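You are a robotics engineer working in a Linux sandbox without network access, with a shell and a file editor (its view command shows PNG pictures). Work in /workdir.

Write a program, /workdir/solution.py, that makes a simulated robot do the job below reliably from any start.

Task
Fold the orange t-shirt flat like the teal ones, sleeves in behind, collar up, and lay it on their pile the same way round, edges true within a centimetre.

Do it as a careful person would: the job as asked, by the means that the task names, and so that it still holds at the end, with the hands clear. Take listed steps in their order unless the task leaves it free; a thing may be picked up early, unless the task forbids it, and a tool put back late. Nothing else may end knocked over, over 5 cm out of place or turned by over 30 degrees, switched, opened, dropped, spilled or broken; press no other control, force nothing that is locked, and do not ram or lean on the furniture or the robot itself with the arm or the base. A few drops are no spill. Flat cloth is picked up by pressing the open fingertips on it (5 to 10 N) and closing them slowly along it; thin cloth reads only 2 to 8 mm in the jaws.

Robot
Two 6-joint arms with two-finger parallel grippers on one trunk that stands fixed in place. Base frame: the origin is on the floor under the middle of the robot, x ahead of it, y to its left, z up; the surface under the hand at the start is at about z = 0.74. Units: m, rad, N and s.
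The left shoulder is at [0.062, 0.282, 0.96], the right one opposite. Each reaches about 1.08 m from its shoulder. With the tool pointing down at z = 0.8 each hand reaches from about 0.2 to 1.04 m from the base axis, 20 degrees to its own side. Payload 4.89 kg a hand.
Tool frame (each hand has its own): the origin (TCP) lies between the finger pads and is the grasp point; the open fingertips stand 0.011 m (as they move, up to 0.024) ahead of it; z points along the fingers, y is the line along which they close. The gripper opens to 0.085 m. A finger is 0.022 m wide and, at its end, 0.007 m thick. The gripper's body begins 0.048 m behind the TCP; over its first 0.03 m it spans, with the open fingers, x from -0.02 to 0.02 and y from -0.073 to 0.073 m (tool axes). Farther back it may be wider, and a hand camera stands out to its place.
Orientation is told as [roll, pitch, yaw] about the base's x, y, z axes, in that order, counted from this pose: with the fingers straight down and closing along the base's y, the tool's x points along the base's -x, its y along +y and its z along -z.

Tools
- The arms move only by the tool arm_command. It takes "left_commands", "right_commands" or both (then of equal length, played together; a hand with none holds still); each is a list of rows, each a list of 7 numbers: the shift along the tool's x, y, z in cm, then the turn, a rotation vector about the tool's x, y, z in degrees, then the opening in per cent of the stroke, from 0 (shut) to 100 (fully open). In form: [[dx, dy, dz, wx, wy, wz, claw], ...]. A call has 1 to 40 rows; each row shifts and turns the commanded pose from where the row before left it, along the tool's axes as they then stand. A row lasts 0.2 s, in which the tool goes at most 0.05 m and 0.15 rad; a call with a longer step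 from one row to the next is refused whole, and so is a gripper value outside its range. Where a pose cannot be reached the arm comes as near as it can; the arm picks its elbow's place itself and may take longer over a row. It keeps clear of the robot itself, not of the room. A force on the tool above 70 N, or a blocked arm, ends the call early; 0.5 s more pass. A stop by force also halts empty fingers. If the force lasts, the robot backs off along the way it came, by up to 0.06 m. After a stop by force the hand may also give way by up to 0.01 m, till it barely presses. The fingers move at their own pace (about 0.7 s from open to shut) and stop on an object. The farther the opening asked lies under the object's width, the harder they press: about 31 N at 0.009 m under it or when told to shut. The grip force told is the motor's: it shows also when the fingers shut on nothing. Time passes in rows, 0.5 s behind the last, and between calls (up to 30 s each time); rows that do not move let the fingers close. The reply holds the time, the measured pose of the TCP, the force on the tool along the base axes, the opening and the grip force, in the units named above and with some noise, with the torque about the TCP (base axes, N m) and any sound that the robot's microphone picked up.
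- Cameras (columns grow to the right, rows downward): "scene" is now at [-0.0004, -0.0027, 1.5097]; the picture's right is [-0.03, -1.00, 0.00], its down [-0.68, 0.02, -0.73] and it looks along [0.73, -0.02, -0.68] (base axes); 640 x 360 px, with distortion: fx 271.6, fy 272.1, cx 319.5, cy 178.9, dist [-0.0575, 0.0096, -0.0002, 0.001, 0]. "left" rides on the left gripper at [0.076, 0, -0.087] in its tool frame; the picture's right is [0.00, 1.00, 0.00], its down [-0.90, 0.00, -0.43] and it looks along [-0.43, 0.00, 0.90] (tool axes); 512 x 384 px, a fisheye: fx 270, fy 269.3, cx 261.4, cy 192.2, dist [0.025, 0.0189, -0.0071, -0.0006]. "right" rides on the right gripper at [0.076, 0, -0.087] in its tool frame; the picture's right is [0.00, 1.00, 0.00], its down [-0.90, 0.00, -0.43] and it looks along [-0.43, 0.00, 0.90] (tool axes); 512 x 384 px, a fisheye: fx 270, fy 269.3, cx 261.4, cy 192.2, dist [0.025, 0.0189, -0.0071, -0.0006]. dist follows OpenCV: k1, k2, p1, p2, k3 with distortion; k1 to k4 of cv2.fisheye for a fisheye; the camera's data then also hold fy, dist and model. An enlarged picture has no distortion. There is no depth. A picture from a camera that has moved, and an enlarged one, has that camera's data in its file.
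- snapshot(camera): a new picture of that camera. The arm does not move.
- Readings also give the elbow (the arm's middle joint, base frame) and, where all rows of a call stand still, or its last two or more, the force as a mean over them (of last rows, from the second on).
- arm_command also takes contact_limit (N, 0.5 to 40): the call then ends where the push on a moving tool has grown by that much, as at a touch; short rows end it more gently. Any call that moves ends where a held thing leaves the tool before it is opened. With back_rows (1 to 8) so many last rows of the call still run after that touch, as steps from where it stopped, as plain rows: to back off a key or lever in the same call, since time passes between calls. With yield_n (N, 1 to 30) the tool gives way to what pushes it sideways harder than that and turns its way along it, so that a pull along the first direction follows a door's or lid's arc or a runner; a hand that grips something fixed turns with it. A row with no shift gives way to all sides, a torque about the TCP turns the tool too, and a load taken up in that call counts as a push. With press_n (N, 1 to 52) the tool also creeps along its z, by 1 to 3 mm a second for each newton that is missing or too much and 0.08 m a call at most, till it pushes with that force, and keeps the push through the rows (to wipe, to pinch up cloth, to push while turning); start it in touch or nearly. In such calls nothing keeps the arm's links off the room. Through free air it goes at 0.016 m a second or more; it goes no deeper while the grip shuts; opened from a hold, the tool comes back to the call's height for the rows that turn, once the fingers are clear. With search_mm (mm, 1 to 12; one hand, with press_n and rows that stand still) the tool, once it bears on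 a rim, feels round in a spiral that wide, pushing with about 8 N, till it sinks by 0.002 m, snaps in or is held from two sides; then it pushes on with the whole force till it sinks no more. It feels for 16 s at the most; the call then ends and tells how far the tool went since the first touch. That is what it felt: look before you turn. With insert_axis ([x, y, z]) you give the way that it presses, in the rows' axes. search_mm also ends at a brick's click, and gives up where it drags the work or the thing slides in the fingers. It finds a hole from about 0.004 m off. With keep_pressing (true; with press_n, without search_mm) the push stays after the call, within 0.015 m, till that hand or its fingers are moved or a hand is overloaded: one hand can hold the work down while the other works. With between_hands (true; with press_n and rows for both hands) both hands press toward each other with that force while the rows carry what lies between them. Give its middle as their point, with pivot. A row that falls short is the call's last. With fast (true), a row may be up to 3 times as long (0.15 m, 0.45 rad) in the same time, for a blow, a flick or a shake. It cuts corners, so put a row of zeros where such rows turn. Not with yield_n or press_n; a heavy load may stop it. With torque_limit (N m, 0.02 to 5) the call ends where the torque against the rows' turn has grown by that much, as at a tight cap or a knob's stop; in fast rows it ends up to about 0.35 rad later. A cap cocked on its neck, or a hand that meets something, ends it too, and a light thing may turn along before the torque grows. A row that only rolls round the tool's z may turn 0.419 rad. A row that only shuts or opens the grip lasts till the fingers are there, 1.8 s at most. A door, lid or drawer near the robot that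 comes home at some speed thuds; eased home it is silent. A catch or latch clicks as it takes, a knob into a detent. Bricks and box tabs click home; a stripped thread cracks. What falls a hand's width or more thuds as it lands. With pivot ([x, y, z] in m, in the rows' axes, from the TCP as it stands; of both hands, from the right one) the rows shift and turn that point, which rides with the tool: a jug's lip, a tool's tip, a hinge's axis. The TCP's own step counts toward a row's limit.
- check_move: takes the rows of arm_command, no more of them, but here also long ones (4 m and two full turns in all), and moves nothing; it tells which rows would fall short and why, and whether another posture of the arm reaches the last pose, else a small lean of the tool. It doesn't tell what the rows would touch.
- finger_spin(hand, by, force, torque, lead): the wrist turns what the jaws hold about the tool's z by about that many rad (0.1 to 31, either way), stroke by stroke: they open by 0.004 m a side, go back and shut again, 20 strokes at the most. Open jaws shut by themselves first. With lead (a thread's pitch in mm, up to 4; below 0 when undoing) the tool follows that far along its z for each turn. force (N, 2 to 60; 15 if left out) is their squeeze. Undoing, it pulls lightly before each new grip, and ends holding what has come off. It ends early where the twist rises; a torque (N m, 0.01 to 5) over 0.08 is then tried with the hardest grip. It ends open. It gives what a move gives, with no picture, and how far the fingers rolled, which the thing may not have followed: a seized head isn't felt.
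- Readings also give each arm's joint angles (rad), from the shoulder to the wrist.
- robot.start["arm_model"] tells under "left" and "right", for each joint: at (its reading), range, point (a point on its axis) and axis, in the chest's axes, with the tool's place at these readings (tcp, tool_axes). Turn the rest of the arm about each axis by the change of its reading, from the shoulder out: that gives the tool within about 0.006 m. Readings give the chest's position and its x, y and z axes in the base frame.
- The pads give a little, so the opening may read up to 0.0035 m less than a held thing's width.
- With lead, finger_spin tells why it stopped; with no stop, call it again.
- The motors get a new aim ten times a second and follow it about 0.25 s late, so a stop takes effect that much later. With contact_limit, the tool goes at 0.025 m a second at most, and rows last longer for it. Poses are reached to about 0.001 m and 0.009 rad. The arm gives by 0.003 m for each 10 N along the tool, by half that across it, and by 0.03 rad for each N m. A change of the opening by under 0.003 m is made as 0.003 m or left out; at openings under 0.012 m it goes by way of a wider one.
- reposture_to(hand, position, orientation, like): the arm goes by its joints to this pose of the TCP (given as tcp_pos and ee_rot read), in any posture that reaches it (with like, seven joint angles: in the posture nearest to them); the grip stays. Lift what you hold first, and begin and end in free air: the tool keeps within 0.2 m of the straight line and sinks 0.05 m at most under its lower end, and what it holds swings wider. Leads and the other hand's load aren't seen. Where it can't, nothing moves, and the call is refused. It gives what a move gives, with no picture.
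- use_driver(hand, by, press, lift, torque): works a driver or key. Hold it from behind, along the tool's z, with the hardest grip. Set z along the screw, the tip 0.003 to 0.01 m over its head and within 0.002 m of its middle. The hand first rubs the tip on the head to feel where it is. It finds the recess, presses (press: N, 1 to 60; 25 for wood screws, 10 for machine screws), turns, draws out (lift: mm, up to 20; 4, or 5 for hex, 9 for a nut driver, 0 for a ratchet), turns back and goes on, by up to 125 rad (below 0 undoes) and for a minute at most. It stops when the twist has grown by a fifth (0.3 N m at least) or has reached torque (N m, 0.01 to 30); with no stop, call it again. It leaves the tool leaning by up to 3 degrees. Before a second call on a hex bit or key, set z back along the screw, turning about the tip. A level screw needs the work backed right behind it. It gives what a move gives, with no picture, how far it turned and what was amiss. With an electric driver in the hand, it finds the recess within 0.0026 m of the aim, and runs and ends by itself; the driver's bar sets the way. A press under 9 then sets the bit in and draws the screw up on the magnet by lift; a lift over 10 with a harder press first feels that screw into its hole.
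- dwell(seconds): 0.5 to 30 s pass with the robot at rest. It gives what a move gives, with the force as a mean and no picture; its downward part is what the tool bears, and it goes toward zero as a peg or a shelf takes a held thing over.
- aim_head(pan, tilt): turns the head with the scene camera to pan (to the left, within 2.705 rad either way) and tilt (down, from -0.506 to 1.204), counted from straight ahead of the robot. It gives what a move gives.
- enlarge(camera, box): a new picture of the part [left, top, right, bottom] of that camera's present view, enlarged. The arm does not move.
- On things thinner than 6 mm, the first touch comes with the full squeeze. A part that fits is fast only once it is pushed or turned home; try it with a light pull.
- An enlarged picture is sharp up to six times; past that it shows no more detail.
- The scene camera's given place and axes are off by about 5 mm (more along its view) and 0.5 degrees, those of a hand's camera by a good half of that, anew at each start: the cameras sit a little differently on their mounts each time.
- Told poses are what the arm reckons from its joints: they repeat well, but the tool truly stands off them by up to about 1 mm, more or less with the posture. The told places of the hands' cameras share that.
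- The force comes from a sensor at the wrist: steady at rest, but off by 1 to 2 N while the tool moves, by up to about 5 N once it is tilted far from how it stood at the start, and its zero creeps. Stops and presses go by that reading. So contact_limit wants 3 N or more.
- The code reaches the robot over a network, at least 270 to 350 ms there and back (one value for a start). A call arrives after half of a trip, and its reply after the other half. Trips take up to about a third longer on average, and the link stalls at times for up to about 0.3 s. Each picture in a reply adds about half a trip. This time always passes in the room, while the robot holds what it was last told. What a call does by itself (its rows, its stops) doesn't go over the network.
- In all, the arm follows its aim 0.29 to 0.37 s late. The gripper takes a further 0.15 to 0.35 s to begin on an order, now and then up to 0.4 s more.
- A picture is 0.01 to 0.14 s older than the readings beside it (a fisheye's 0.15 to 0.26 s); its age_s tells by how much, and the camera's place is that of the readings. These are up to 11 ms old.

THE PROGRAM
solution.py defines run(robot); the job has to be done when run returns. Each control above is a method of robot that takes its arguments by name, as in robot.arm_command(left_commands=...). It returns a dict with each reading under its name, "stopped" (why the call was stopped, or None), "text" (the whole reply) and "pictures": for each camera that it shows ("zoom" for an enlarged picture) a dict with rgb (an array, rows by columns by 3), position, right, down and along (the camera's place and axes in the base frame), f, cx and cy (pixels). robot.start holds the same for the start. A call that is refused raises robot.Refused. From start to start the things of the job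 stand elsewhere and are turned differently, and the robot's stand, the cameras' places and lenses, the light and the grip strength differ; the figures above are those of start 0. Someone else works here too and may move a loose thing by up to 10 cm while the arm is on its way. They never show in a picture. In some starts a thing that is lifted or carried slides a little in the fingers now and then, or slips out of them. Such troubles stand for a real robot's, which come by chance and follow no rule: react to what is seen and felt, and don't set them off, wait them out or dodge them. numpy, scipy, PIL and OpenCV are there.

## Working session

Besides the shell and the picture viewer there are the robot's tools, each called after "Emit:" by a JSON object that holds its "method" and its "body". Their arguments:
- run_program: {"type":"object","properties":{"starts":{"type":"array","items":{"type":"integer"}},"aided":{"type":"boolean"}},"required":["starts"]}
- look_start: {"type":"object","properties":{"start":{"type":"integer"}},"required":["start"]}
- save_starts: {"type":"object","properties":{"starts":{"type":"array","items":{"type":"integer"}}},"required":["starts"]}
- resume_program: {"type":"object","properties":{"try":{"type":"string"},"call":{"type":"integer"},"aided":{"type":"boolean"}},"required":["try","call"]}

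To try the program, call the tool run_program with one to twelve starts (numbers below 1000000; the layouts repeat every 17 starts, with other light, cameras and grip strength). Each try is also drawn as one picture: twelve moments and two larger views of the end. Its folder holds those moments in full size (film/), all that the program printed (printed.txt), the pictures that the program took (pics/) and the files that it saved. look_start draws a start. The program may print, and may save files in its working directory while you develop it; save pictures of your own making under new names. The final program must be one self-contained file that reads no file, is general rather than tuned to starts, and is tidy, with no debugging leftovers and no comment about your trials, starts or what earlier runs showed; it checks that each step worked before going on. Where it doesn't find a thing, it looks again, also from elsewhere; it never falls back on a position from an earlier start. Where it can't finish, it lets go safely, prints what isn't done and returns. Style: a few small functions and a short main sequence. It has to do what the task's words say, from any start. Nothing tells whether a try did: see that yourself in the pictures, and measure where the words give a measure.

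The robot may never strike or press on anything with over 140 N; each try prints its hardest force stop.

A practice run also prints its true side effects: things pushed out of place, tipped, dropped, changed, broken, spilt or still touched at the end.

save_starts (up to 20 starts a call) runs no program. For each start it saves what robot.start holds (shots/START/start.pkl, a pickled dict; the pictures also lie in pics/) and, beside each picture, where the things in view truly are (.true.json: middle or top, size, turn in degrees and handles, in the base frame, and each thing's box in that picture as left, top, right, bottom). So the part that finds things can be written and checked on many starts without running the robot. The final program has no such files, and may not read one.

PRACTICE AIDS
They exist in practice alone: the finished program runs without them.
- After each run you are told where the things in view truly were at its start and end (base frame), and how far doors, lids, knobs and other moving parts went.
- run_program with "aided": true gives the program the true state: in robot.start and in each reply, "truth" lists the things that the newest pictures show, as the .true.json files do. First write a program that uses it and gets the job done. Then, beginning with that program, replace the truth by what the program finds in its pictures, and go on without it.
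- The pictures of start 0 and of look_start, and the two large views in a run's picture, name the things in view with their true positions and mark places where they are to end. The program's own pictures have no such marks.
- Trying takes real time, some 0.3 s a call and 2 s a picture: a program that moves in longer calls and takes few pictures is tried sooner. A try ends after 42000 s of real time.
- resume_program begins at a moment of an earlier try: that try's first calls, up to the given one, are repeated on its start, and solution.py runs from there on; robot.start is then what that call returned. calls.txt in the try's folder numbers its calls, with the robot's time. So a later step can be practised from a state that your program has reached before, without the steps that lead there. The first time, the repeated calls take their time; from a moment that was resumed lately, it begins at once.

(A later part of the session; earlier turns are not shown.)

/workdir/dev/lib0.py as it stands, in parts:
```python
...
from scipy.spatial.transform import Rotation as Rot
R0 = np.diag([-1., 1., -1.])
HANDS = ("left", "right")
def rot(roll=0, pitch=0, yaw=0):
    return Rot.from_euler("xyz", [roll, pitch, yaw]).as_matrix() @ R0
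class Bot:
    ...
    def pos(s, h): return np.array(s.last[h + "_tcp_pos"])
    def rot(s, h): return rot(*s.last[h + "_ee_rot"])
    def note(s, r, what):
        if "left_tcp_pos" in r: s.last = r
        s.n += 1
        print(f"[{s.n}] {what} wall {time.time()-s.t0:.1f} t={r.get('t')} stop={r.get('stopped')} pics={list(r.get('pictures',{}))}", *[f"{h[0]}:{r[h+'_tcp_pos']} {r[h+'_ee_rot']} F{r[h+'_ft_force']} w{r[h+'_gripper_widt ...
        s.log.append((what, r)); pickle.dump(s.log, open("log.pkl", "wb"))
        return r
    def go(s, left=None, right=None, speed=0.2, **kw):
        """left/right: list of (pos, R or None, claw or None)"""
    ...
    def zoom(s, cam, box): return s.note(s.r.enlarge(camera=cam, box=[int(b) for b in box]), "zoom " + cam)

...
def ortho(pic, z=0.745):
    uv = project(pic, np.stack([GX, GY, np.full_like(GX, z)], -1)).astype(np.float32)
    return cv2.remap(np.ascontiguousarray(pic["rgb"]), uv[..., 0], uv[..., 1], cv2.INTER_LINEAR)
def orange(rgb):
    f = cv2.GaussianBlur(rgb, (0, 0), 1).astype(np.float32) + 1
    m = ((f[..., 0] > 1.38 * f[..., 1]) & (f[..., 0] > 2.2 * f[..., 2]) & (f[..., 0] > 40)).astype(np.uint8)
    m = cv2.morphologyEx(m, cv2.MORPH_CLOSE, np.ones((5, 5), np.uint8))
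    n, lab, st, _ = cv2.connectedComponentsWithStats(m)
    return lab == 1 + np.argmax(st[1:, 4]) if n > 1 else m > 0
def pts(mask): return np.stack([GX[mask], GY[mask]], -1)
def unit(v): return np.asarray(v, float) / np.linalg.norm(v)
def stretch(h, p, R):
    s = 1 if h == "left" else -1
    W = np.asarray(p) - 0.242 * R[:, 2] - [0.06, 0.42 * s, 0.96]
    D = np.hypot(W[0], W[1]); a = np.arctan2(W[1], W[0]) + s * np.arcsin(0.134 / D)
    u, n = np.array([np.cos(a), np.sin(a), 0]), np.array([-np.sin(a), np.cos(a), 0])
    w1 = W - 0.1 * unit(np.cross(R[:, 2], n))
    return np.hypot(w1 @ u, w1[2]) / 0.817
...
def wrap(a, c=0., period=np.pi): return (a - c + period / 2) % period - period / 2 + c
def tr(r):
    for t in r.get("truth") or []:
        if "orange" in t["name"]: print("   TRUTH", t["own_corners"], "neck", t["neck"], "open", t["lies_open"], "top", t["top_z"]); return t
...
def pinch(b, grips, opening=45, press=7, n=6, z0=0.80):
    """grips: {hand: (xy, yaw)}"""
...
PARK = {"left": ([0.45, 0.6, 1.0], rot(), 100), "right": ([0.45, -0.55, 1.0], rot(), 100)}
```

Emit:
{"method": "run_program", "body": {"starts": [0,1,3,10], "aided": true}}

```text
start 0: the program ran to its end; ended at 29 s after 12 calls; force stops 0; side effects: paw tee is still touched; picture: runs/003_start0/film.png
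truly, at the start (base frame, m): orange t-shirt middle [0.793, -0.017, 0.766], its own corners (two of the hem, then the upper outer ends) [[0.812, -0.019, 0.741], [0.767, 0.03, 0.741], [0.738, 0.061, 0.745], [0.873, -0.075, 0.741]], the middle of its top edge [0.769, 0.096, 0.741], 24% lying open; folded teal t-shirt middle [0.834, -0.398, 0.771], turned -72.0 degrees; folded teal t-shirt middle [0.832, -0.391, 0.75], turned -75.0 degrees
truly, at the end (base frame, m): orange t-shirt middle [0.633, 0.297, 0.767], its own corners (two of the hem, then the upper outer ends) [[0.685, 0.092, 0.742], [0.628, 0.144, 0.742], [0.59, 0.317, 0.741], [0.646, 0.309, 0.743]], the middle of its top edge [0.599, 0.449, 0.807], 30% lying open
[1] go8 wall 3.4 t=2.5 stop=None pics=[] l:[0.4498, 0.5997, 0.9997] [-0.002, -0.002, 0.0] F[0.1, -0.8, 0.4] w0.0851 r:[0.4506, -0.5502, 1.0001] [0.002, 0.0, -0.002] F[-0.1, 0.2, -0.3] w0.0851
[2] head wall 5.1 t=4.0 stop=None pics=[] l:[0.4502, 0.5998, 0.9998] [0.0, 0.0, 0.0] F[-0.1, -0.8, 0.3] w0.0851 r:[0.4507, -0.5501, 1.0002] [0.0, 0.0, -0.002] F[0.0, 0.1, -0.1] w0.0851
[3] snap scene wall 6.6 t=None stop=None pics=['scene']
   TRUTH [[0.812, -0.019, 0.741], [0.767, 0.03, 0.741], [0.738, 0.061, 0.745], [0.873, -0.075, 0.741]] neck [0.769, 0.096, 0.741] open 0.24 top 0.813
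tip [0.722 0.11 ] [0.73620495 0.09149117]
[4] go18 wall 17.7 t=9.0 stop=None pics=[] l:[0.7364, 0.0912, 0.7722] [0.0, -0.002, -0.913] F[-0.3, -0.5, -0.5] w0.038 r:[0.4504, -0.5502, 1.0003] [0.0, 0.0, -0.002] F[-0.4, -0.2, 0.1] w0.0851
[5] go5 wall 38.1 t=10.6 stop=stopped in row 3 (left hand): the force on the tool changed by as much as was asked; the commanded pose now lies on the row's line, as far along as the tool got pics=[] l:[0.7358, 0.0913, 0.765] [0.001, -0.002, -0.913] F[0.9, 0.2, 2.2] w0.0384 r:[0.4506, -0.5501, 1.0002] [0.0, 0.0, -0.002] F[0.2, 0.1, 0.0] w0.0851
[6] close wall 172.1 t=19.1 stop=None pics=[] l:[0.7364, 0.0918, 0.7663] [0.0, -0.005, -0.915] F[1.6, -0.8, 7.0] w0.0068 r:[0.4505, -0.5501, 1.0002] [0.0, 0.0, -0.002] F[0.0, -0.1, 0.1] w0.0851
['t: 19.1']
[7] go12 wall 232.7 t=22.9 stop=None pics=[] l:[0.6008, -0.0017, 1.2963] [0.0, 0.006, -0.501] F[0.2, -0.1, -0.2] w0.0036 r:[0.4507, -0.5501, 1.0001] [0.0, 0.0, -0.002] F[-0.2, -0.1, 0.0] w0.0851
[8] snap scene wall 238.2 t=None stop=None pics=['scene']
   TRUTH [[0.683, 0.0, 0.891], [0.63, -0.009, 0.928], [0.584, -0.037, 1.114], [0.631, 0.048, 1.03]] neck [0.599, -0.008, 1.253] open 0.1 top 1.304
[9] zoom scene wall 246.4 t=None stop=None pics=['zoom']
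[10] go14 wall 302.8 t=27.7 stop=None pics=[] l:[0.6016, 0.4505, 0.8511] [0.002, 0.004, -0.501] F[-0.2, -0.2, 0.5] w0.0036 r:[0.4506, -0.5502, 1.0001] [0.0, 0.0, -0.002] F[0.2, -0.3, -0.2] w0.0851
[11] snap scene wall 308.4 t=None stop=None pics=['scene']
   TRUTH [[0.685, 0.092, 0.742], [0.628, 0.144, 0.742], [0.591, 0.317, 0.741], [0.646, 0.309, 0.743]] neck [0.599, 0.449, 0.807] open 0.29 top 0.861
[12] zoom scene wall 316.6 t=None stop=None pics=['zoom']

start 1: the program ran to its end; ended at 30 s after 12 calls; force stops 0; side effects: paw tee is still touched; picture: runs/003_start1/film.png
truly, at the start (base frame, m): orange t-shirt middle [0.775, 0.002, 0.766], its own corners (two of the hem, then the upper outer ends) [[0.789, -0.011, 0.741], [0.778, 0.055, 0.741], [0.771, 0.097, 0.745], [0.809, -0.091, 0.741]], the middle of its top edge [0.817, 0.109, 0.741], 24% lying open; folded teal t-shirt middle [0.966, -0.341, 0.771], turned -117.0 degrees; folded teal t-shirt middle [0.964, -0.333, 0.75], turned -120.0 degrees
truly, at the end (base frame, m): orange t-shirt middle [0.626, 0.313, 0.771], its own corners (two of the hem, then the upper outer ends) [[0.659, 0.101, 0.745], [0.658, 0.147, 0.742], [0.619, 0.39, 0.741], [0.636, 0.316, 0.746]], the middle of its top edge [0.597, 0.47, 0.807], 30% lying open
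[1] go8 wall 3.7 t=2.4 stop=None pics=[] l:[0.4498, 0.5995, 0.9997] [-0.007, -0.002, 0.002] F[0.2, 0.0, -0.1] w0.0851 r:[0.449, -0.5499, 1.0005] [0.004, -0.003, 0.0] F[0.1, 0.5, 0.1] w0.0851
[2] head wall 5.4 t=3.9 stop=None pics=[] l:[0.4496, 0.5998, 0.9997] [-0.002, 0.0, 0.002] F[-0.2, 0.1, 0.1] w0.0851 r:[0.45, -0.5498, 1.0004] [0.0, 0.0, 0.0] F[0.4, 0.2, 0.5] w0.0851
[3] snap scene wall 6.8 t=None stop=None pics=['scene']
   TRUTH [[0.789, -0.011, 0.741], [0.778, 0.055, 0.741], [0.771, 0.097, 0.745], [0.809, -0.091, 0.741]] neck [0.817, 0.109, 0.741] open 0.24 top 0.813
tip [0.788 0.116] [0.79510345 0.09409404]
[4] go18 wall 31.4 t=9.6 stop=None pics=[] l:[0.7951, 0.0943, 0.7718] [0.002, -0.001, -1.26] F[-0.2, -0.4, 1.0] w0.0381 r:[0.4501, -0.5497, 1.0004] [0.0, 0.0, 0.0] F[-0.4, 0.6, -0.2] w0.0851
[5] go5 wall 57.1 t=11.2 stop=stopped in row 3 (left hand): the force on the tool changed by as much as was asked; the commanded pose now lies on the row's line, as far along as the tool got pics=[] l:[0.7953, 0.0939, 0.7697] [0.0, -0.001, -1.26] F[0.0, -0.2, 2.5] w0.0381 r:[0.4499, -0.5498, 1.0005] [0.0, 0.0, 0.0] F[-0.2, 0.5, 0.0] w0.0851
[6] close wall 226.3 t=19.4 stop=None pics=[] l:[0.7953, 0.0939, 0.7692] [0.002, 0.003, -1.262] F[-1.7, 0.3, 7.1] w0.0073 r:[0.4498, -0.5498, 1.0005] [0.0, 0.0, 0.0] F[-0.1, 0.7, -0.1] w0.0851
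['t: 19.4']
[7] go13 wall 299.0 t=23.8 stop=None pics=[] l:[0.6006, 0.0007, 1.2969] [-0.002, 0.004, -0.494] F[-0.5, 0.0, -0.5] w0.0064 r:[0.45, -0.5497, 1.0004] [0.0, 0.0, 0.0] F[-0.2, 0.7, -0.1] w0.0851
[8] snap scene wall 305.0 t=None stop=None pics=['scene']
   TRUTH [[0.653, -0.063, 0.932], [0.663, -0.023, 0.945], [0.621, 0.048, 1.146], [0.659, 0.01, 1.082]] neck [0.595, 0.023, 1.255] open 0.11 top 1.3
[9] zoom scene wall 313.2 t=None stop=None pics=['zoom']
[10] go14 wall 367.5 t=28.8 stop=None pics=[] l:[0.6026, 0.4489, 0.8486] [-0.005, 0.0, -0.494] F[-0.2, -0.5, 0.4] w0.0064 r:[0.45, -0.5499, 1.0003] [0.0, 0.0, 0.0] F[0.6, 0.3, 0.3] w0.0851
[11] snap scene wall 374.4 t=None stop=None pics=['scene']
   TRUTH [[0.659, 0.101, 0.745], [0.658, 0.147, 0.742], [0.619, 0.39, 0.741], [0.636, 0.316, 0.746]] neck [0.597, 0.471, 0.807] open 0.3 top 0.852
[12] zoom scene wall 383.4 t=None stop=None pics=['zoom']

start 3: the program ran to its end; ended at 24 s after 12 calls; force stops 0; side effects: paw tee is still touched; picture: runs/003_start3/film.png
truly, at the start (base frame, m): orange t-shirt middle [0.77, 0.046, 0.766], its own corners (two of the hem, then the upper outer ends) [[0.788, 0.04, 0.741], [0.751, 0.096, 0.741], [0.728, 0.132, 0.745], [0.839, -0.024, 0.741]], the middle of its top edge [0.765, 0.161, 0.741], 24% lying open; folded teal t-shirt middle [0.778, -0.332, 0.771], turned -91.0 degrees; folded teal t-shirt middle [0.776, -0.33, 0.75], turned -93.0 degrees
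truly, at the end (base frame, m): orange t-shirt middle [0.629, 0.253, 0.761], its own corners (two of the hem, then the upper outer ends) [[0.687, 0.032, 0.751], [0.63, 0.079, 0.742], [0.549, 0.294, 0.741], [0.639, 0.294, 0.741]], the middle of its top edge [0.61, 0.447, 0.825], 40% lying open
[1] go9 wall 3.5 t=2.6 stop=None pics=[] l:[0.4493, 0.5994, 1.0003] [-0.004, -0.002, 0.0] F[0.4, 0.7, -0.9] w0.0851 r:[0.4499, -0.5501, 0.9999] [0.005, -0.001, 0.0] F[-0.1, 0.4, -0.4] w0.0851
[2] head wall 5.1 t=4.1 stop=None pics=[] l:[0.4492, 0.5994, 1.0003] [0.001, 0.0, 0.0] F[1.2, 0.4, -0.5] w0.0851 r:[0.4503, -0.5499, 0.9999] [0.0, 0.0, 0.0] F[-0.4, 0.2, -0.2] w0.0851
[3] snap scene wall 6.2 t=None stop=None pics=['scene']
   TRUTH [[0.788, 0.04, 0.741], [0.751, 0.096, 0.741], [0.728, 0.132, 0.745], [0.839, -0.024, 0.741]] neck [0.765, 0.161, 0.741] open 0.24 top 0.813
tip [0.736 0.19 ] [0.74716552 0.16989655]
[4] go16 wall 16.9 t=8.8 stop=None pics=[] l:[0.7482, 0.1702, 0.7726] [0.0, 0.0, -1.063] F[0.6, 0.1, 0.2] w0.0383 r:[0.4502, -0.5499, 1.0] [0.0, 0.0, 0.0] F[0.1, 0.1, -0.2] w0.0851
[5] go5 wall 37.1 t=10.3 stop=stopped in row 3 (left hand): the force on the tool changed by as much as was asked; the commanded pose now lies on the row's line, as far along as the tool got pics=[] l:[0.748, 0.1705, 0.7674] [-0.002, -0.002, -1.063] F[0.1, 0.1, 2.4] w0.0383 r:[0.4502, -0.5499, 1.0] [0.0, 0.0, 0.0] F[0.3, 0.2, 0.0] w0.0851
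[6] close wall 89.5 t=14.3 stop=None pics=[] l:[0.7477, 0.1699, 0.7684] [-0.004, -0.005, -1.065] F[-0.1, -1.1, 7.0] w0.0023 r:[0.4501, -0.55, 1.0] [0.0, 0.0, 0.0] F[0.2, 0.2, 0.1] w0.0851
['t: 14.3']
[7] go13 wall 144.6 t=18.3 stop=None pics=[] l:[0.5998, -0.0035, 1.2963] [0.003, 0.002, -0.494] F[0.2, 0.3, -1.0] w0.0023 r:[0.4503, -0.5499, 0.9999] [0.0, 0.0, 0.0] F[0.7, 0.6, 0.1] w0.0851
[8] snap scene wall 150.1 t=None stop=None pics=['scene']
   TRUTH [[0.677, -0.05, 0.856], [0.632, -0.008, 0.861], [0.552, -0.027, 1.058], [0.59, 0.058, 1.041]] neck [0.608, -0.008, 1.269] open 0.12 top 1.285
[9] zoom scene wall 157.6 t=None stop=None pics=['zoom']
[10] go14 wall 212.1 t=23.1 stop=None pics=[] l:[0.6016, 0.4509, 0.8519] [0.005, 0.0, -0.496] F[0.4, -0.2, -1.0] w0.0023 r:[0.4502, -0.55, 0.9999] [0.0, 0.0, 0.0] F[0.1, 0.0, -0.3] w0.0851
[11] snap scene wall 218.4 t=None stop=None pics=['scene']
   TRUTH [[0.687, 0.032, 0.751], [0.63, 0.079, 0.742], [0.549, 0.294, 0.741], [0.639, 0.294, 0.741]] neck [0.61, 0.447, 0.825] open 0.4 top 0.84
[12] zoom scene wall 227.5 t=None stop=None pics=['zoom']

start 10: the program ran to its end; ended at 24 s after 12 calls; force stops 0; side effects: paw tee is still touched; picture: runs/003_start10/film.png
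truly, at the start (base frame, m): orange t-shirt middle [0.765, -0.087, 0.766], its own corners (two of the hem, then the upper outer ends) [[0.78, -0.098, 0.741], [0.765, -0.033, 0.741], [0.755, 0.008, 0.745], [0.806, -0.176, 0.741]], the middle of its top edge [0.799, 0.024, 0.741], 24% lying open; folded teal t-shirt middle [0.72, -0.494, 0.771], turned -87.0 degrees; folded teal t-shirt middle [0.72, -0.489, 0.75], turned -89.0 degrees
truly, at the end (base frame, m): orange t-shirt middle [0.643, 0.303, 0.771], its own corners (two of the hem, then the upper outer ends) [[0.691, 0.089, 0.745], [0.661, 0.163, 0.741], [0.595, 0.344, 0.741], [0.644, 0.303, 0.741]], the middle of its top edge [0.604, 0.441, 0.812], 31% lying open; folded teal t-shirt middle [0.72, -0.494, 0.771], turned -87.0 degrees; folded teal t-shirt middle [0.72, -0.489, 0.75], turned -89.0 degrees
[1] go10 wall 3.6 t=2.8 stop=None pics=[] l:[0.4493, 0.6004, 0.9994] [-0.005, -0.002, 0.0] F[0.5, -0.2, 0.0] w0.0851 r:[0.4499, -0.5507, 0.9997] [0.002, -0.003, 0.0] F[0.1, -0.2, 0.0] w0.0851
[2] head wall 5.5 t=4.3 stop=None pics=[] l:[0.4495, 0.6002, 0.9995] [0.0, 0.0, 0.0] F[0.4, 0.0, -0.1] w0.0851 r:[0.4502, -0.5503, 0.9998] [0.0, 0.0, -0.001] F[0.0, 0.3, 0.2] w0.0851
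[3] snap scene wall 6.9 t=None stop=None pics=['scene']
   TRUTH [[0.78, -0.098, 0.741], [0.765, -0.033, 0.741], [0.755, 0.008, 0.745], [0.806, -0.176, 0.741]] neck [0.799, 0.024, 0.741] open 0.24 top 0.813
tip [0.754 0.054] [0.76256863 0.03270588]
[4] go19 wall 17.8 t=9.6 stop=None pics=[] l:[0.7624, 0.0328, 0.7718] [0.0, -0.004, -1.183] F[-0.1, -0.2, 0.1] w0.038 r:[0.4501, -0.5504, 0.9998] [0.0, 0.0, -0.001] F[-0.2, 0.5, -0.3] w0.0851
[5] go5 wall 38.1 t=11.3 stop=stopped in row 4 (left hand): the force on the tool changed by as much as was asked; the commanded pose now lies on the row's line, as far along as the tool got pics=[] l:[0.7629, 0.033, 0.7644] [0.003, -0.004, -1.185] F[0.3, -0.1, 1.3] w0.038 r:[0.4502, -0.5503, 0.9998] [0.0, 0.0, -0.001] F[-0.1, 0.9, 0.0] w0.0851
[6] close wall 86.5 t=15.0 stop=None pics=[] l:[0.764, 0.0326, 0.7655] [0.007, 0.002, -1.19] F[0.4, 0.8, 7.4] w0.0036 r:[0.45, -0.5504, 0.9999] [0.0, 0.0, -0.001] F[0.0, 0.8, 0.1] w0.0851
['t: 15.0']
[7] go12 wall 141.0 t=18.3 stop=None pics=[] l:[0.6021, 0.0017, 1.298] [-0.005, 0.002, -0.504] F[0.2, 0.4, -0.8] w0.0036 r:[0.4503, -0.5503, 0.9997] [0.0, 0.0, 0.0] F[0.5, 0.3, -0.1] w0.0851
[8] snap scene wall 148.2 t=None stop=None pics=['scene']
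   TRUTH [[0.695, -0.018, 0.909], [0.657, 0.0, 0.945], [0.583, -0.022, 1.122], [0.627, 0.045, 1.044]] neck [0.613, -0.015, 1.264] open 0.1 top 1.312
[9] zoom scene wall 156.4 t=None stop=None pics=['zoom']
[10] go14 wall 222.9 t=23.2 stop=None pics=[] l:[0.597, 0.4505, 0.8493] [-0.005, 0.004, -0.499] F[0.2, 0.2, 0.0] w0.0036 r:[0.4501, -0.5505, 0.9997] [0.0, -0.002, -0.001] F[0.0, 0.3, -0.5] w0.0851
[11] snap scene wall 229.2 t=None stop=None pics=['scene']
   TRUTH [[0.691, 0.089, 0.745], [0.661, 0.163, 0.741], [0.595, 0.344, 0.741], [0.644, 0.303, 0.741]] neck [0.604, 0.441, 0.812] open 0.31 top 0.868
[12] zoom scene wall 237.9 t=None stop=None pics=['zoom']
```

```bash
cd /workdir; ls -l --time-style=full-iso runs/*/printed.txt runs/*/solution.py; for d in runs/00[3-6]*; do echo $d; cat $d/printed.txt | cut -c1-260; done
```

```text
-rw-r--r-- 1 agent agent 4524 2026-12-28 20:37:13.515153115 +0000 runs/002_start0/printed.txt
-rw-r--r-- 1 agent agent 3617 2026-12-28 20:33:19.110856856 +0000 runs/002_start0/solution.py
-rw-r--r-- 1 agent agent 2290 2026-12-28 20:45:52.059174986 +0000 runs/003_start0/printed.txt
-rw-r--r-- 1 agent agent 6995 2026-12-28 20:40:34.759987706 +0000 runs/003_start0/solution.py
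-rw-r--r-- 1 agent agent 2270 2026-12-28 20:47:00.627177878 +0000 runs/003_start1/printed.txt
-rw-r--r-- 1 agent agent 6995 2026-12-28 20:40:36.568819700 +0000 runs/003_start1/solution.py
-rw-r--r-- 1 agent agent 2281 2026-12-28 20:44:34.295171706 +0000 runs/003_start10/printed.txt
-rw-r--r-- 1 agent agent 6995 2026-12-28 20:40:35.705237182 +0000 runs/003_start10/solution.py
-rw-r--r-- 1 agent agent 2253 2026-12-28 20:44:22.315171201 +0000 runs/003_start3/printed.txt
-rw-r--r-- 1 agent agent 6995 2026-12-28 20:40:34.007282028 +0000 runs/003_start3/solution.py
runs/003_start0
[1] go8 wall 3.4 t=2.5 stop=None pics=[] l:[0.4498, 0.5997, 0.9997] [-0.002, -0.002, 0.0] F[0.1, -0.8, 0.4] w0.0851 r:[0.4506, -0.5502, 1.0001] [0.002, 0.0, -0.002] F[-0.1, 0.2, -0.3] w0.0851
[2] head wall 5.1 t=4.0 stop=None pics=[] l:[0.4502, 0.5998, 0.9998] [0.0, 0.0, 0.0] F[-0.1, -0.8, 0.3] w0.0851 r:[0.4507, -0.5501, 1.0002] [0.0, 0.0, -0.002] F[0.0, 0.1, -0.1] w0.0851
[3] snap scene wall 6.6 t=None stop=None pics=['scene']
   TRUTH [[0.812, -0.019, 0.741], [0.767, 0.03, 0.741], [0.738, 0.061, 0.745], [0.873, -0.075, 0.741]] neck [0.769, 0.096, 0.741] open 0.24 top 0.813
tip [0.722 0.11 ] [0.73620495 0.09149117]
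[4] go18 wall 17.7 t=9.0 stop=None pics=[] l:[0.7364, 0.0912, 0.7722] [0.0, -0.002, -0.913] F[-0.3, -0.5, -0.5] w0.038 r:[0.4504, -0.5502, 1.0003] [0.0, 0.0, -0.002] F[-0.4, -0.2, 0.1] w0.0851
[5] go5 wall 38.1 t=10.6 stop=stopped in row 3 (left hand): the force on the tool changed by as much as was asked; the commanded pose now lies on the row's line, as far along as the tool got pics=[] l:[0.7358, 0.0913, 0.765] [0.001, -0.002, -0.913] F[0.9, 0.2,
[6] close wall 172.1 t=19.1 stop=None pics=[] l:[0.7364, 0.0918, 0.7663] [0.0, -0.005, -0.915] F[1.6, -0.8, 7.0] w0.0068 r:[0.4505, -0.5501, 1.0002] [0.0, 0.0, -0.002] F[0.0, -0.1, 0.1] w0.0851
['t: 19.1']
[7] go12 wall 232.7 t=22.9 stop=None pics=[] l:[0.6008, -0.0017, 1.2963] [0.0, 0.006, -0.501] F[0.2, -0.1, -0.2] w0.0036 r:[0.4507, -0.5501, 1.0001] [0.0, 0.0, -0.002] F[-0.2, -0.1, 0.0] w0.0851
[8] snap scene wall 238.2 t=None stop=None pics=['scene']
   TRUTH [[0.683, 0.0, 0.891], [0.63, -0.009, 0.928], [0.584, -0.037, 1.114], [0.631, 0.048, 1.03]] neck [0.599, -0.008, 1.253] open 0.1 top 1.304
[9] zoom scene wall 246.4 t=None stop=None pics=['zoom']
[10] go14 wall 302.8 t=27.7 stop=None pics=[] l:[0.6016, 0.4505, 0.8511] [0.002, 0.004, -0.501] F[-0.2, -0.2, 0.5] w0.0036 r:[0.4506, -0.5502, 1.0001] [0.0, 0.0, -0.002] F[0.2, -0.3, -0.2] w0.0851
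[11] snap scene wall 308.4 t=None stop=None pics=['scene']
   TRUTH [[0.685, 0.092, 0.742], [0.628, 0.144, 0.742], [0.591, 0.317, 0.741], [0.646, 0.309, 0.743]] neck [0.599, 0.449, 0.807] open 0.29 top 0.861
[12] zoom scene wall 316.6 t=None stop=None pics=['zoom']
runs/003_start1
[1] go8 wall 3.7 t=2.4 stop=None pics=[] l:[0.4498, 0.5995, 0.9997] [-0.007, -0.002, 0.002] F[0.2, 0.0, -0.1] w0.0851 r:[0.449, -0.5499, 1.0005] [0.004, -0.003, 0.0] F[0.1, 0.5, 0.1] w0.0851
[2] head wall 5.4 t=3.9 stop=None pics=[] l:[0.4496, 0.5998, 0.9997] [-0.002, 0.0, 0.002] F[-0.2, 0.1, 0.1] w0.0851 r:[0.45, -0.5498, 1.0004] [0.0, 0.0, 0.0] F[0.4, 0.2, 0.5] w0.0851
[3] snap scene wall 6.8 t=None stop=None pics=['scene']
   TRUTH [[0.789, -0.011, 0.741], [0.778, 0.055, 0.741], [0.771, 0.097, 0.745], [0.809, -0.091, 0.741]] neck [0.817, 0.109, 0.741] open 0.24 top 0.813
tip [0.788 0.116] [0.79510345 0.09409404]
[4] go18 wall 31.4 t=9.6 stop=None pics=[] l:[0.7951, 0.0943, 0.7718] [0.002, -0.001, -1.26] F[-0.2, -0.4, 1.0] w0.0381 r:[0.4501, -0.5497, 1.0004] [0.0, 0.0, 0.0] F[-0.4, 0.6, -0.2] w0.0851
[5] go5 wall 57.1 t=11.2 stop=stopped in row 3 (left hand): the force on the tool changed by as much as was asked; the commanded pose now lies on the row's line, as far along as the tool got pics=[] l:[0.7953, 0.0939, 0.7697] [0.0, -0.001, -1.26] F[0.0, -0.2, 
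[6] close wall 226.3 t=19.4 stop=None pics=[] l:[0.7953, 0.0939, 0.7692] [0.002, 0.003, -1.262] F[-1.7, 0.3, 7.1] w0.0073 r:[0.4498, -0.5498, 1.0005] [0.0, 0.0, 0.0] F[-0.1, 0.7, -0.1] w0.0851
['t: 19.4']
[7] go13 wall 299.0 t=23.8 stop=None pics=[] l:[0.6006, 0.0007, 1.2969] [-0.002, 0.004, -0.494] F[-0.5, 0.0, -0.5] w0.0064 r:[0.45, -0.5497, 1.0004] [0.0, 0.0, 0.0] F[-0.2, 0.7, -0.1] w0.0851
[8] snap scene wall 305.0 t=None stop=None pics=['scene']
   TRUTH [[0.653, -0.063, 0.932], [0.663, -0.023, 0.945], [0.621, 0.048, 1.146], [0.659, 0.01, 1.082]] neck [0.595, 0.023, 1.255] open 0.11 top 1.3
[9] zoom scene wall 313.2 t=None stop=None pics=['zoom']
[10] go14 wall 367.5 t=28.8 stop=None pics=[] l:[0.6026, 0.4489, 0.8486] [-0.005, 0.0, -0.494] F[-0.2, -0.5, 0.4] w0.0064 r:[0.45, -0.5499, 1.0003] [0.0, 0.0, 0.0] F[0.6, 0.3, 0.3] w0.0851
[11] snap scene wall 374.4 t=None stop=None pics=['scene']
   TRUTH [[0.659, 0.101, 0.745], [0.658, 0.147, 0.742], [0.619, 0.39, 0.741], [0.636, 0.316, 0.746]] neck [0.597, 0.471, 0.807] open 0.3 top 0.852
[12] zoom scene wall 383.4 t=None stop=None pics=['zoom']
runs/003_start10
[1] go10 wall 3.6 t=2.8 stop=None pics=[] l:[0.4493, 0.6004, 0.9994] [-0.005, -0.002, 0.0] F[0.5, -0.2, 0.0] w0.0851 r:[0.4499, -0.5507, 0.9997] [0.002, -0.003, 0.0] F[0.1, -0.2, 0.0] w0.0851
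[2] head wall 5.5 t=4.3 stop=None pics=[] l:[0.4495, 0.6002, 0.9995] [0.0, 0.0, 0.0] F[0.4, 0.0, -0.1] w0.0851 r:[0.4502, -0.5503, 0.9998] [0.0, 0.0, -0.001] F[0.0, 0.3, 0.2] w0.0851
[3] snap scene wall 6.9 t=None stop=None pics=['scene']
   TRUTH [[0.78, -0.098, 0.741], [0.765, -0.033, 0.741], [0.755, 0.008, 0.745], [0.806, -0.176, 0.741]] neck [0.799, 0.024, 0.741] open 0.24 top 0.813
tip [0.754 0.054] [0.76256863 0.03270588]
[4] go19 wall 17.8 t=9.6 stop=None pics=[] l:[0.7624, 0.0328, 0.7718] [0.0, -0.004, -1.183] F[-0.1, -0.2, 0.1] w0.038 r:[0.4501, -0.5504, 0.9998] [0.0, 0.0, -0.001] F[-0.2, 0.5, -0.3] w0.0851
[5] go5 wall 38.1 t=11.3 stop=stopped in row 4 (left hand): the force on the tool changed by as much as was asked; the commanded pose now lies on the row's line, as far along as the tool got pics=[] l:[0.7629, 0.033, 0.7644] [0.003, -0.004, -1.185] F[0.3, -0.1
[6] close wall 86.5 t=15.0 stop=None pics=[] l:[0.764, 0.0326, 0.7655] [0.007, 0.002, -1.19] F[0.4, 0.8, 7.4] w0.0036 r:[0.45, -0.5504, 0.9999] [0.0, 0.0, -0.001] F[0.0, 0.8, 0.1] w0.0851
['t: 15.0']
[7] go12 wall 141.0 t=18.3 stop=None pics=[] l:[0.6021, 0.0017, 1.298] [-0.005, 0.002, -0.504] F[0.2, 0.4, -0.8] w0.0036 r:[0.4503, -0.5503, 0.9997] [0.0, 0.0, 0.0] F[0.5, 0.3, -0.1] w0.0851
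[8] snap scene wall 148.2 t=None stop=None pics=['scene']
   TRUTH [[0.695, -0.018, 0.909], [0.657, 0.0, 0.945], [0.583, -0.022, 1.122], [0.627, 0.045, 1.044]] neck [0.613, -0.015, 1.264] open 0.1 top 1.312
[9] zoom scene wall 156.4 t=None stop=None pics=['zoom']
[10] go14 wall 222.9 t=23.2 stop=None pics=[] l:[0.597, 0.4505, 0.8493] [-0.005, 0.004, -0.499] F[0.2, 0.2, 0.0] w0.0036 r:[0.4501, -0.5505, 0.9997] [0.0, -0.002, -0.001] F[0.0, 0.3, -0.5] w0.0851
[11] snap scene wall 229.2 t=None stop=None pics=['scene']
   TRUTH [[0.691, 0.089, 0.745], [0.661, 0.163, 0.741], [0.595, 0.344, 0.741], [0.644, 0.303, 0.741]] neck [0.604, 0.441, 0.812] open 0.31 top 0.868
[12] zoom scene wall 237.9 t=None stop=None pics=['zoom']
runs/003_start3
[1] go9 wall 3.5 t=2.6 stop=None pics=[] l:[0.4493, 0.5994, 1.0003] [-0.004, -0.002, 0.0] F[0.4, 0.7, -0.9] w0.0851 r:[0.4499, -0.5501, 0.9999] [0.005, -0.001, 0.0] F[-0.1, 0.4, -0.4] w0.0851
[2] head wall 5.1 t=4.1 stop=None pics=[] l:[0.4492, 0.5994, 1.0003] [0.001, 0.0, 0.0] F[1.2, 0.4, -0.5] w0.0851 r:[0.4503, -0.5499, 0.9999] [0.0, 0.0, 0.0] F[-0.4, 0.2, -0.2] w0.0851
[3] snap scene wall 6.2 t=None stop=None pics=['scene']
   TRUTH [[0.788, 0.04, 0.741], [0.751, 0.096, 0.741], [0.728, 0.132, 0.745], [0.839, -0.024, 0.741]] neck [0.765, 0.161, 0.741] open 0.24 top 0.813
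tip [0.736 0.19 ] [0.74716552 0.16989655]
[4] go16 wall 16.9 t=8.8 stop=None pics=[] l:[0.7482, 0.1702, 0.7726] [0.0, 0.0, -1.063] F[0.6, 0.1, 0.2] w0.0383 r:[0.4502, -0.5499, 1.0] [0.0, 0.0, 0.0] F[0.1, 0.1, -0.2] w0.0851
[5] go5 wall 37.1 t=10.3 stop=stopped in row 3 (left hand): the force on the tool changed by as much as was asked; the commanded pose now lies on the row's line, as far along as the tool got pics=[] l:[0.748, 0.1705, 0.7674] [-0.002, -0.002, -1.063] F[0.1, 0.1
[6] close wall 89.5 t=14.3 stop=None pics=[] l:[0.7477, 0.1699, 0.7684] [-0.004, -0.005, -1.065] F[-0.1, -1.1, 7.0] w0.0023 r:[0.4501, -0.55, 1.0] [0.0, 0.0, 0.0] F[0.2, 0.2, 0.1] w0.0851
['t: 14.3']
[7] go13 wall 144.6 t=18.3 stop=None pics=[] l:[0.5998, -0.0035, 1.2963] [0.003, 0.002, -0.494] F[0.2, 0.3, -1.0] w0.0023 r:[0.4503, -0.5499, 0.9999] [0.0, 0.0, 0.0] F[0.7, 0.6, 0.1] w0.0851
[8] snap scene wall 150.1 t=None stop=None pics=['scene']
   TRUTH [[0.677, -0.05, 0.856], [0.632, -0.008, 0.861], [0.552, -0.027, 1.058], [0.59, 0.058, 1.041]] neck [0.608, -0.008, 1.269] open 0.12 top 1.285
[9] zoom scene wall 157.6 t=None stop=None pics=['zoom']
[10] go14 wall 212.1 t=23.1 stop=None pics=[] l:[0.6016, 0.4509, 0.8519] [0.005, 0.0, -0.496] F[0.4, -0.2, -1.0] w0.0023 r:[0.4502, -0.55, 0.9999] [0.0, 0.0, 0.0] F[0.1, 0.0, -0.3] w0.0851
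[11] snap scene wall 218.4 t=None stop=None pics=['scene']
   TRUTH [[0.687, 0.032, 0.751], [0.63, 0.079, 0.742], [0.549, 0.294, 0.741], [0.639, 0.294, 0.741]] neck [0.61, 0.447, 0.825] open 0.4 top 0.84
[12] zoom scene wall 227.5 t=None stop=None pics=['zoom']
```

```bash
cd /workdir; cat > dev/mont.py <<'EOF'
import sys, cv2, numpy as np, glob
def mont(files, cols, w=480, out='/workdir/dev/m.png', labels=None):
    ims=[]
    for i,f in enumerate(files):
        im=cv2.imread(f) if isinstance(f,str) else f
        s=w/im.shape[1]; im=cv2.resize(im,None,fx=s,fy=s,interpolation=cv2.INTER_AREA)[:, :w]
        lab = labels[i] if labels else (f.replace('runs/','').replace('pics/','').replace('start','').replace('.png','') if isinstance(f,str) else '')
        cv2.putText(im,lab,(3,14),0,0.45,(0,0,0),3); cv2.putText(im,lab,(3,14),0,0.45,(255,255,255),1)
        ims.append(im)
    rows=[]
    for r in range(0,len(ims),cols):
        g=ims[r:r+cols]; H=max(i.shape[0] for i in g)
        row=np.zeros((H,w*cols,3),np.uint8)
        for k,i in enumerate(g): row[:i.shape[0],k*w:k*w+i.shape[1]]=i
        rows.append(row)
    cv2.imwrite(out,np.vstack(rows))
if __name__=='__main__':
    mont(sys.argv[3:],int(sys.argv[1]),int(sys.argv[2]))
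EOF
ls runs/003_start0/pics | grep png; python3 dev/mont.py 4 480 $(for k in 1 2; do for s in 0 1 3 10; do ls runs/003_start$s/pics/*zoom.png | sed -n ${k}p; done; done)
```

```text
000_left.png
000_right.png
000_scene.png
003_scene.png
010_scene.png
011_zoom.png
013_scene.png
014_zoom.png
```

View /workdir/dev/m.png

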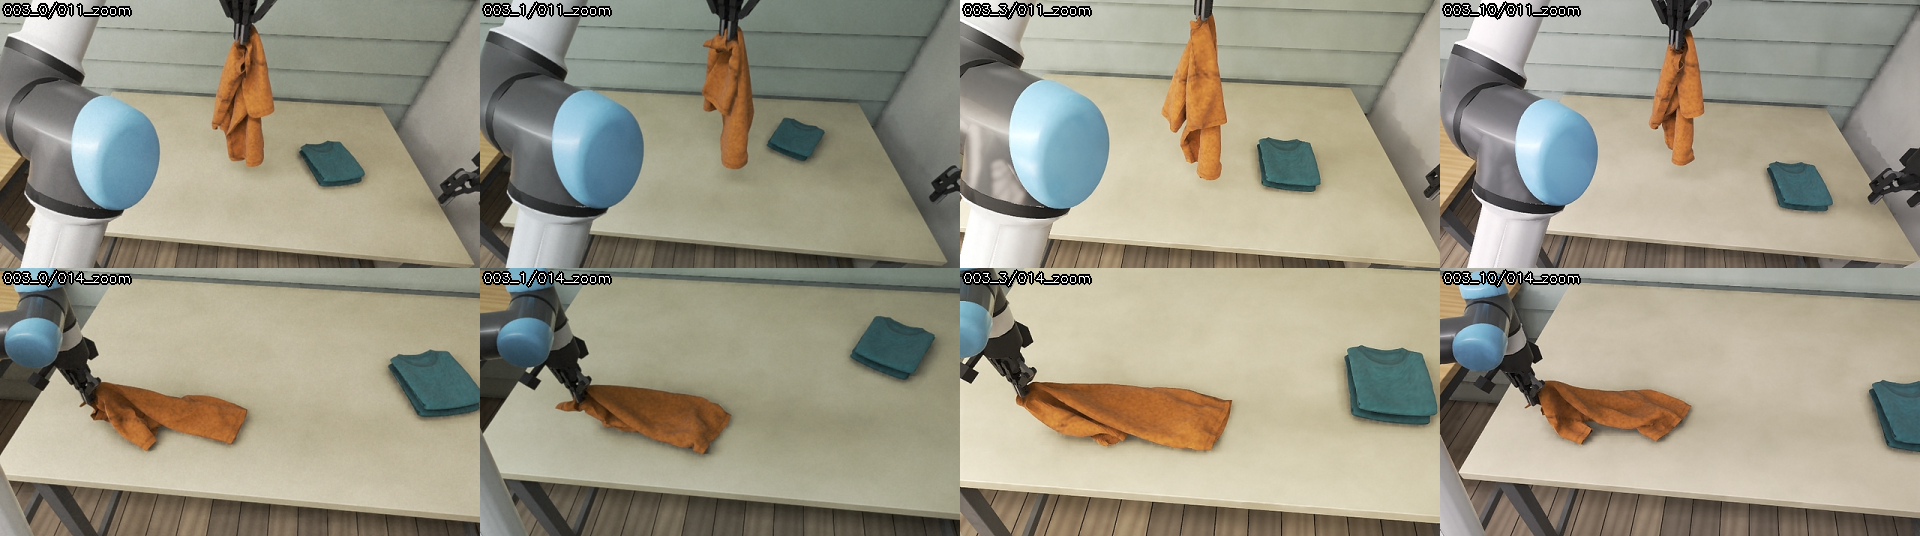

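```bash
cd /workdir; python3 - <<'EOF'
s=open('dev/lib0.py').read()
s=s.replace("R0 = np.diag","import builtins, os\nLOG = open('log.txt', 'a')\ndef print(*a, **k): builtins.print(*a, file=LOG, flush=True)\nSTART = int(os.getcwd().split('start')[-1].split('_')[0]) if 'start' in os.getcwd() else -1\nR0 = np.diag",1)
s=s.replace("stop={r.get('stopped')} pics={list(r.get('pictures',{}))}","stop={str(r.get('stopped'))[:50]} {[k+':'+str(v) for k,v in r.items() if 'reach' in k] or ''}")
s+='''
def scene_zoom(b, box=(150, 70, 500, 300)):
    r = b.zoom("scene", box); tr(r)
    pic = r["pictures"]["zoom"]; o = ortho(pic)
    cv2.imwrite(f"o{b.n:03d}.png", o[:, :, ::-1])
    return o
def tip_grip(P, d, r=0.04):
    tip = P[np.argmax(P @ unit(d))]
    g = P[np.linalg.norm(P - tip, axis=1) < r].mean(0); a = g - tip
    print("tip", tip, g)
    return g, np.arctan2(a[1], a[0])
def lean(h, p, yaw=None):
    s = 1 if h == "left" else -1
    az = np.arctan2(p[1] - 0.42 * s, p[0] - 0.06)
    yaw = az if yaw is None else yaw
    for t in np.arange(0, 1.5, 0.05):
        R = Rot.from_rotvec(t * np.array([np.sin(az), -np.cos(az), 0])).as_matrix() @ rot(0, 0, yaw)
        if stretch(h, p, R) < 0.96: return R
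    raise ValueError(f"no reach {h} {p}")
def at(h, p, yaw=None, claw=None): return (p, lean(h, p, yaw), claw)
def yaw_of(b, h):
    y = b.rot(h)[:, 1]; return np.arctan2(-y[0], y[1])
def release(b, hands, up=0.06):
    b.go(**{h: [(None, None, 60)] for h in hands})
    b.go(**{h: [(b.pos(h) + [0, 0, up], None, 60)] for h in hands}, speed=0.25)
'''
open('dev/lib0.py','w').write(s)
EOF
cat > dev/e3.py <<'EOF'
def shake(b, h):
    rows = [[0, 0, z, 0, 0, 0, 0] for z in (5, 0, -5, 0, 5, 0, -5, 0)]
    b.note(b.r.arm_command(**{h + "_commands": rows}, fast=True), "shake")
def trail(b, top, y0, end):
    p = b.pos("left"); yaw = yaw_of(b, "left")
    b.go(left=[at("left", p + [0, 0, 0.1], yaw), at("left", [0.6, y0, top], yaw)], speed=0.25)
    if START % 2: shake(b, "left")
    tr(b.zoom("scene", [220, 0, 480, 260]))
    b.go(left=[at("left", [0.6, y0 + 0.03, top - 0.08], yaw), at("left", end, yaw)], speed=0.25)
def run(robot):
    builtins.print(os.getcwd())
    b = Bot(robot)
    b.go(left=[PARK["left"]], right=[PARK["right"]], speed=0.25)
    b.note(robot.aim_head(pan=0.1, tilt=0.85), "head")
    P = pts(orange(scene_zoom(b)))
    g, a = tip_grip(P, [-0.2, 1])
    pinch(b, {"left": (g, wrap(a, -0.3))}, n=3)
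    trail(b, 1.27, 0.0, [0.6, 0.45, 0.82])
    P = pts(orange(scene_zoom(b)))
    g, a = tip_grip(P, [0, -1])
    release(b, ["left"])
    pinch(b, {"left": (g, wrap(a, -0.3))}, n=3)
    trail(b, 1.4, -0.08, [0.6, 0.5, 0.9])
    P = pts(orange(scene_zoom(b)))
    g, a = tip_grip(P, [0, -1])
    pinch(b, {"right": (g, wrap(a, 0.3))}, n=3)
    yl, yr = yaw_of(b, "left"), yaw_of(b, "right")
    D = np.linalg.norm(b.pos("left") - b.pos("right")); print("D", D)
    b.go(left=[at("left", [0.62, 0.15 + D / 2 - 0.02, 1.2], yl)], right=[at("right", [0.62, 0.15 - D / 2 + 0.02, 1.2], yr)], speed=0.25)
    b.go(left=[(b.pos("left") + [0, 0.06, 0], None, None)], right=[(b.pos("right") - [0, 0.06, 0], None, None)], contact_limit=4, speed=0.05)
    D = np.linalg.norm(b.pos("left") - b.pos("right")); print("D", D)
    if START % 2:
        rows = [[0, 0, z, 0, 0, 0, 0] for z in (5, 0, -5, 0, 5, 0, -5, 0)]
        b.note(b.r.arm_command(left_commands=rows, right_commands=rows, fast=True), "shake")
    tr(b.zoom("scene", [150, 0, 450, 260]))
    way = [(0.82, 1.15), (0.5, 0.8)]
    b.go(left=[at("left", [x, 0.15 + D / 2 - 0.005, z], yl) for x, z in way], right=[at("right", [x, 0.15 - D / 2 + 0.005, z], yr) for x, z in way], speed=0.25)
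    scene_zoom(b)
    release(b, ["left", "right"])
    b.go(left=[PARK["left"]], right=[PARK["right"]], speed=0.25)
    scene_zoom(b)
EOF
cat dev/lib0.py dev/e3.py > solution.py
```

```text
(no output)
```

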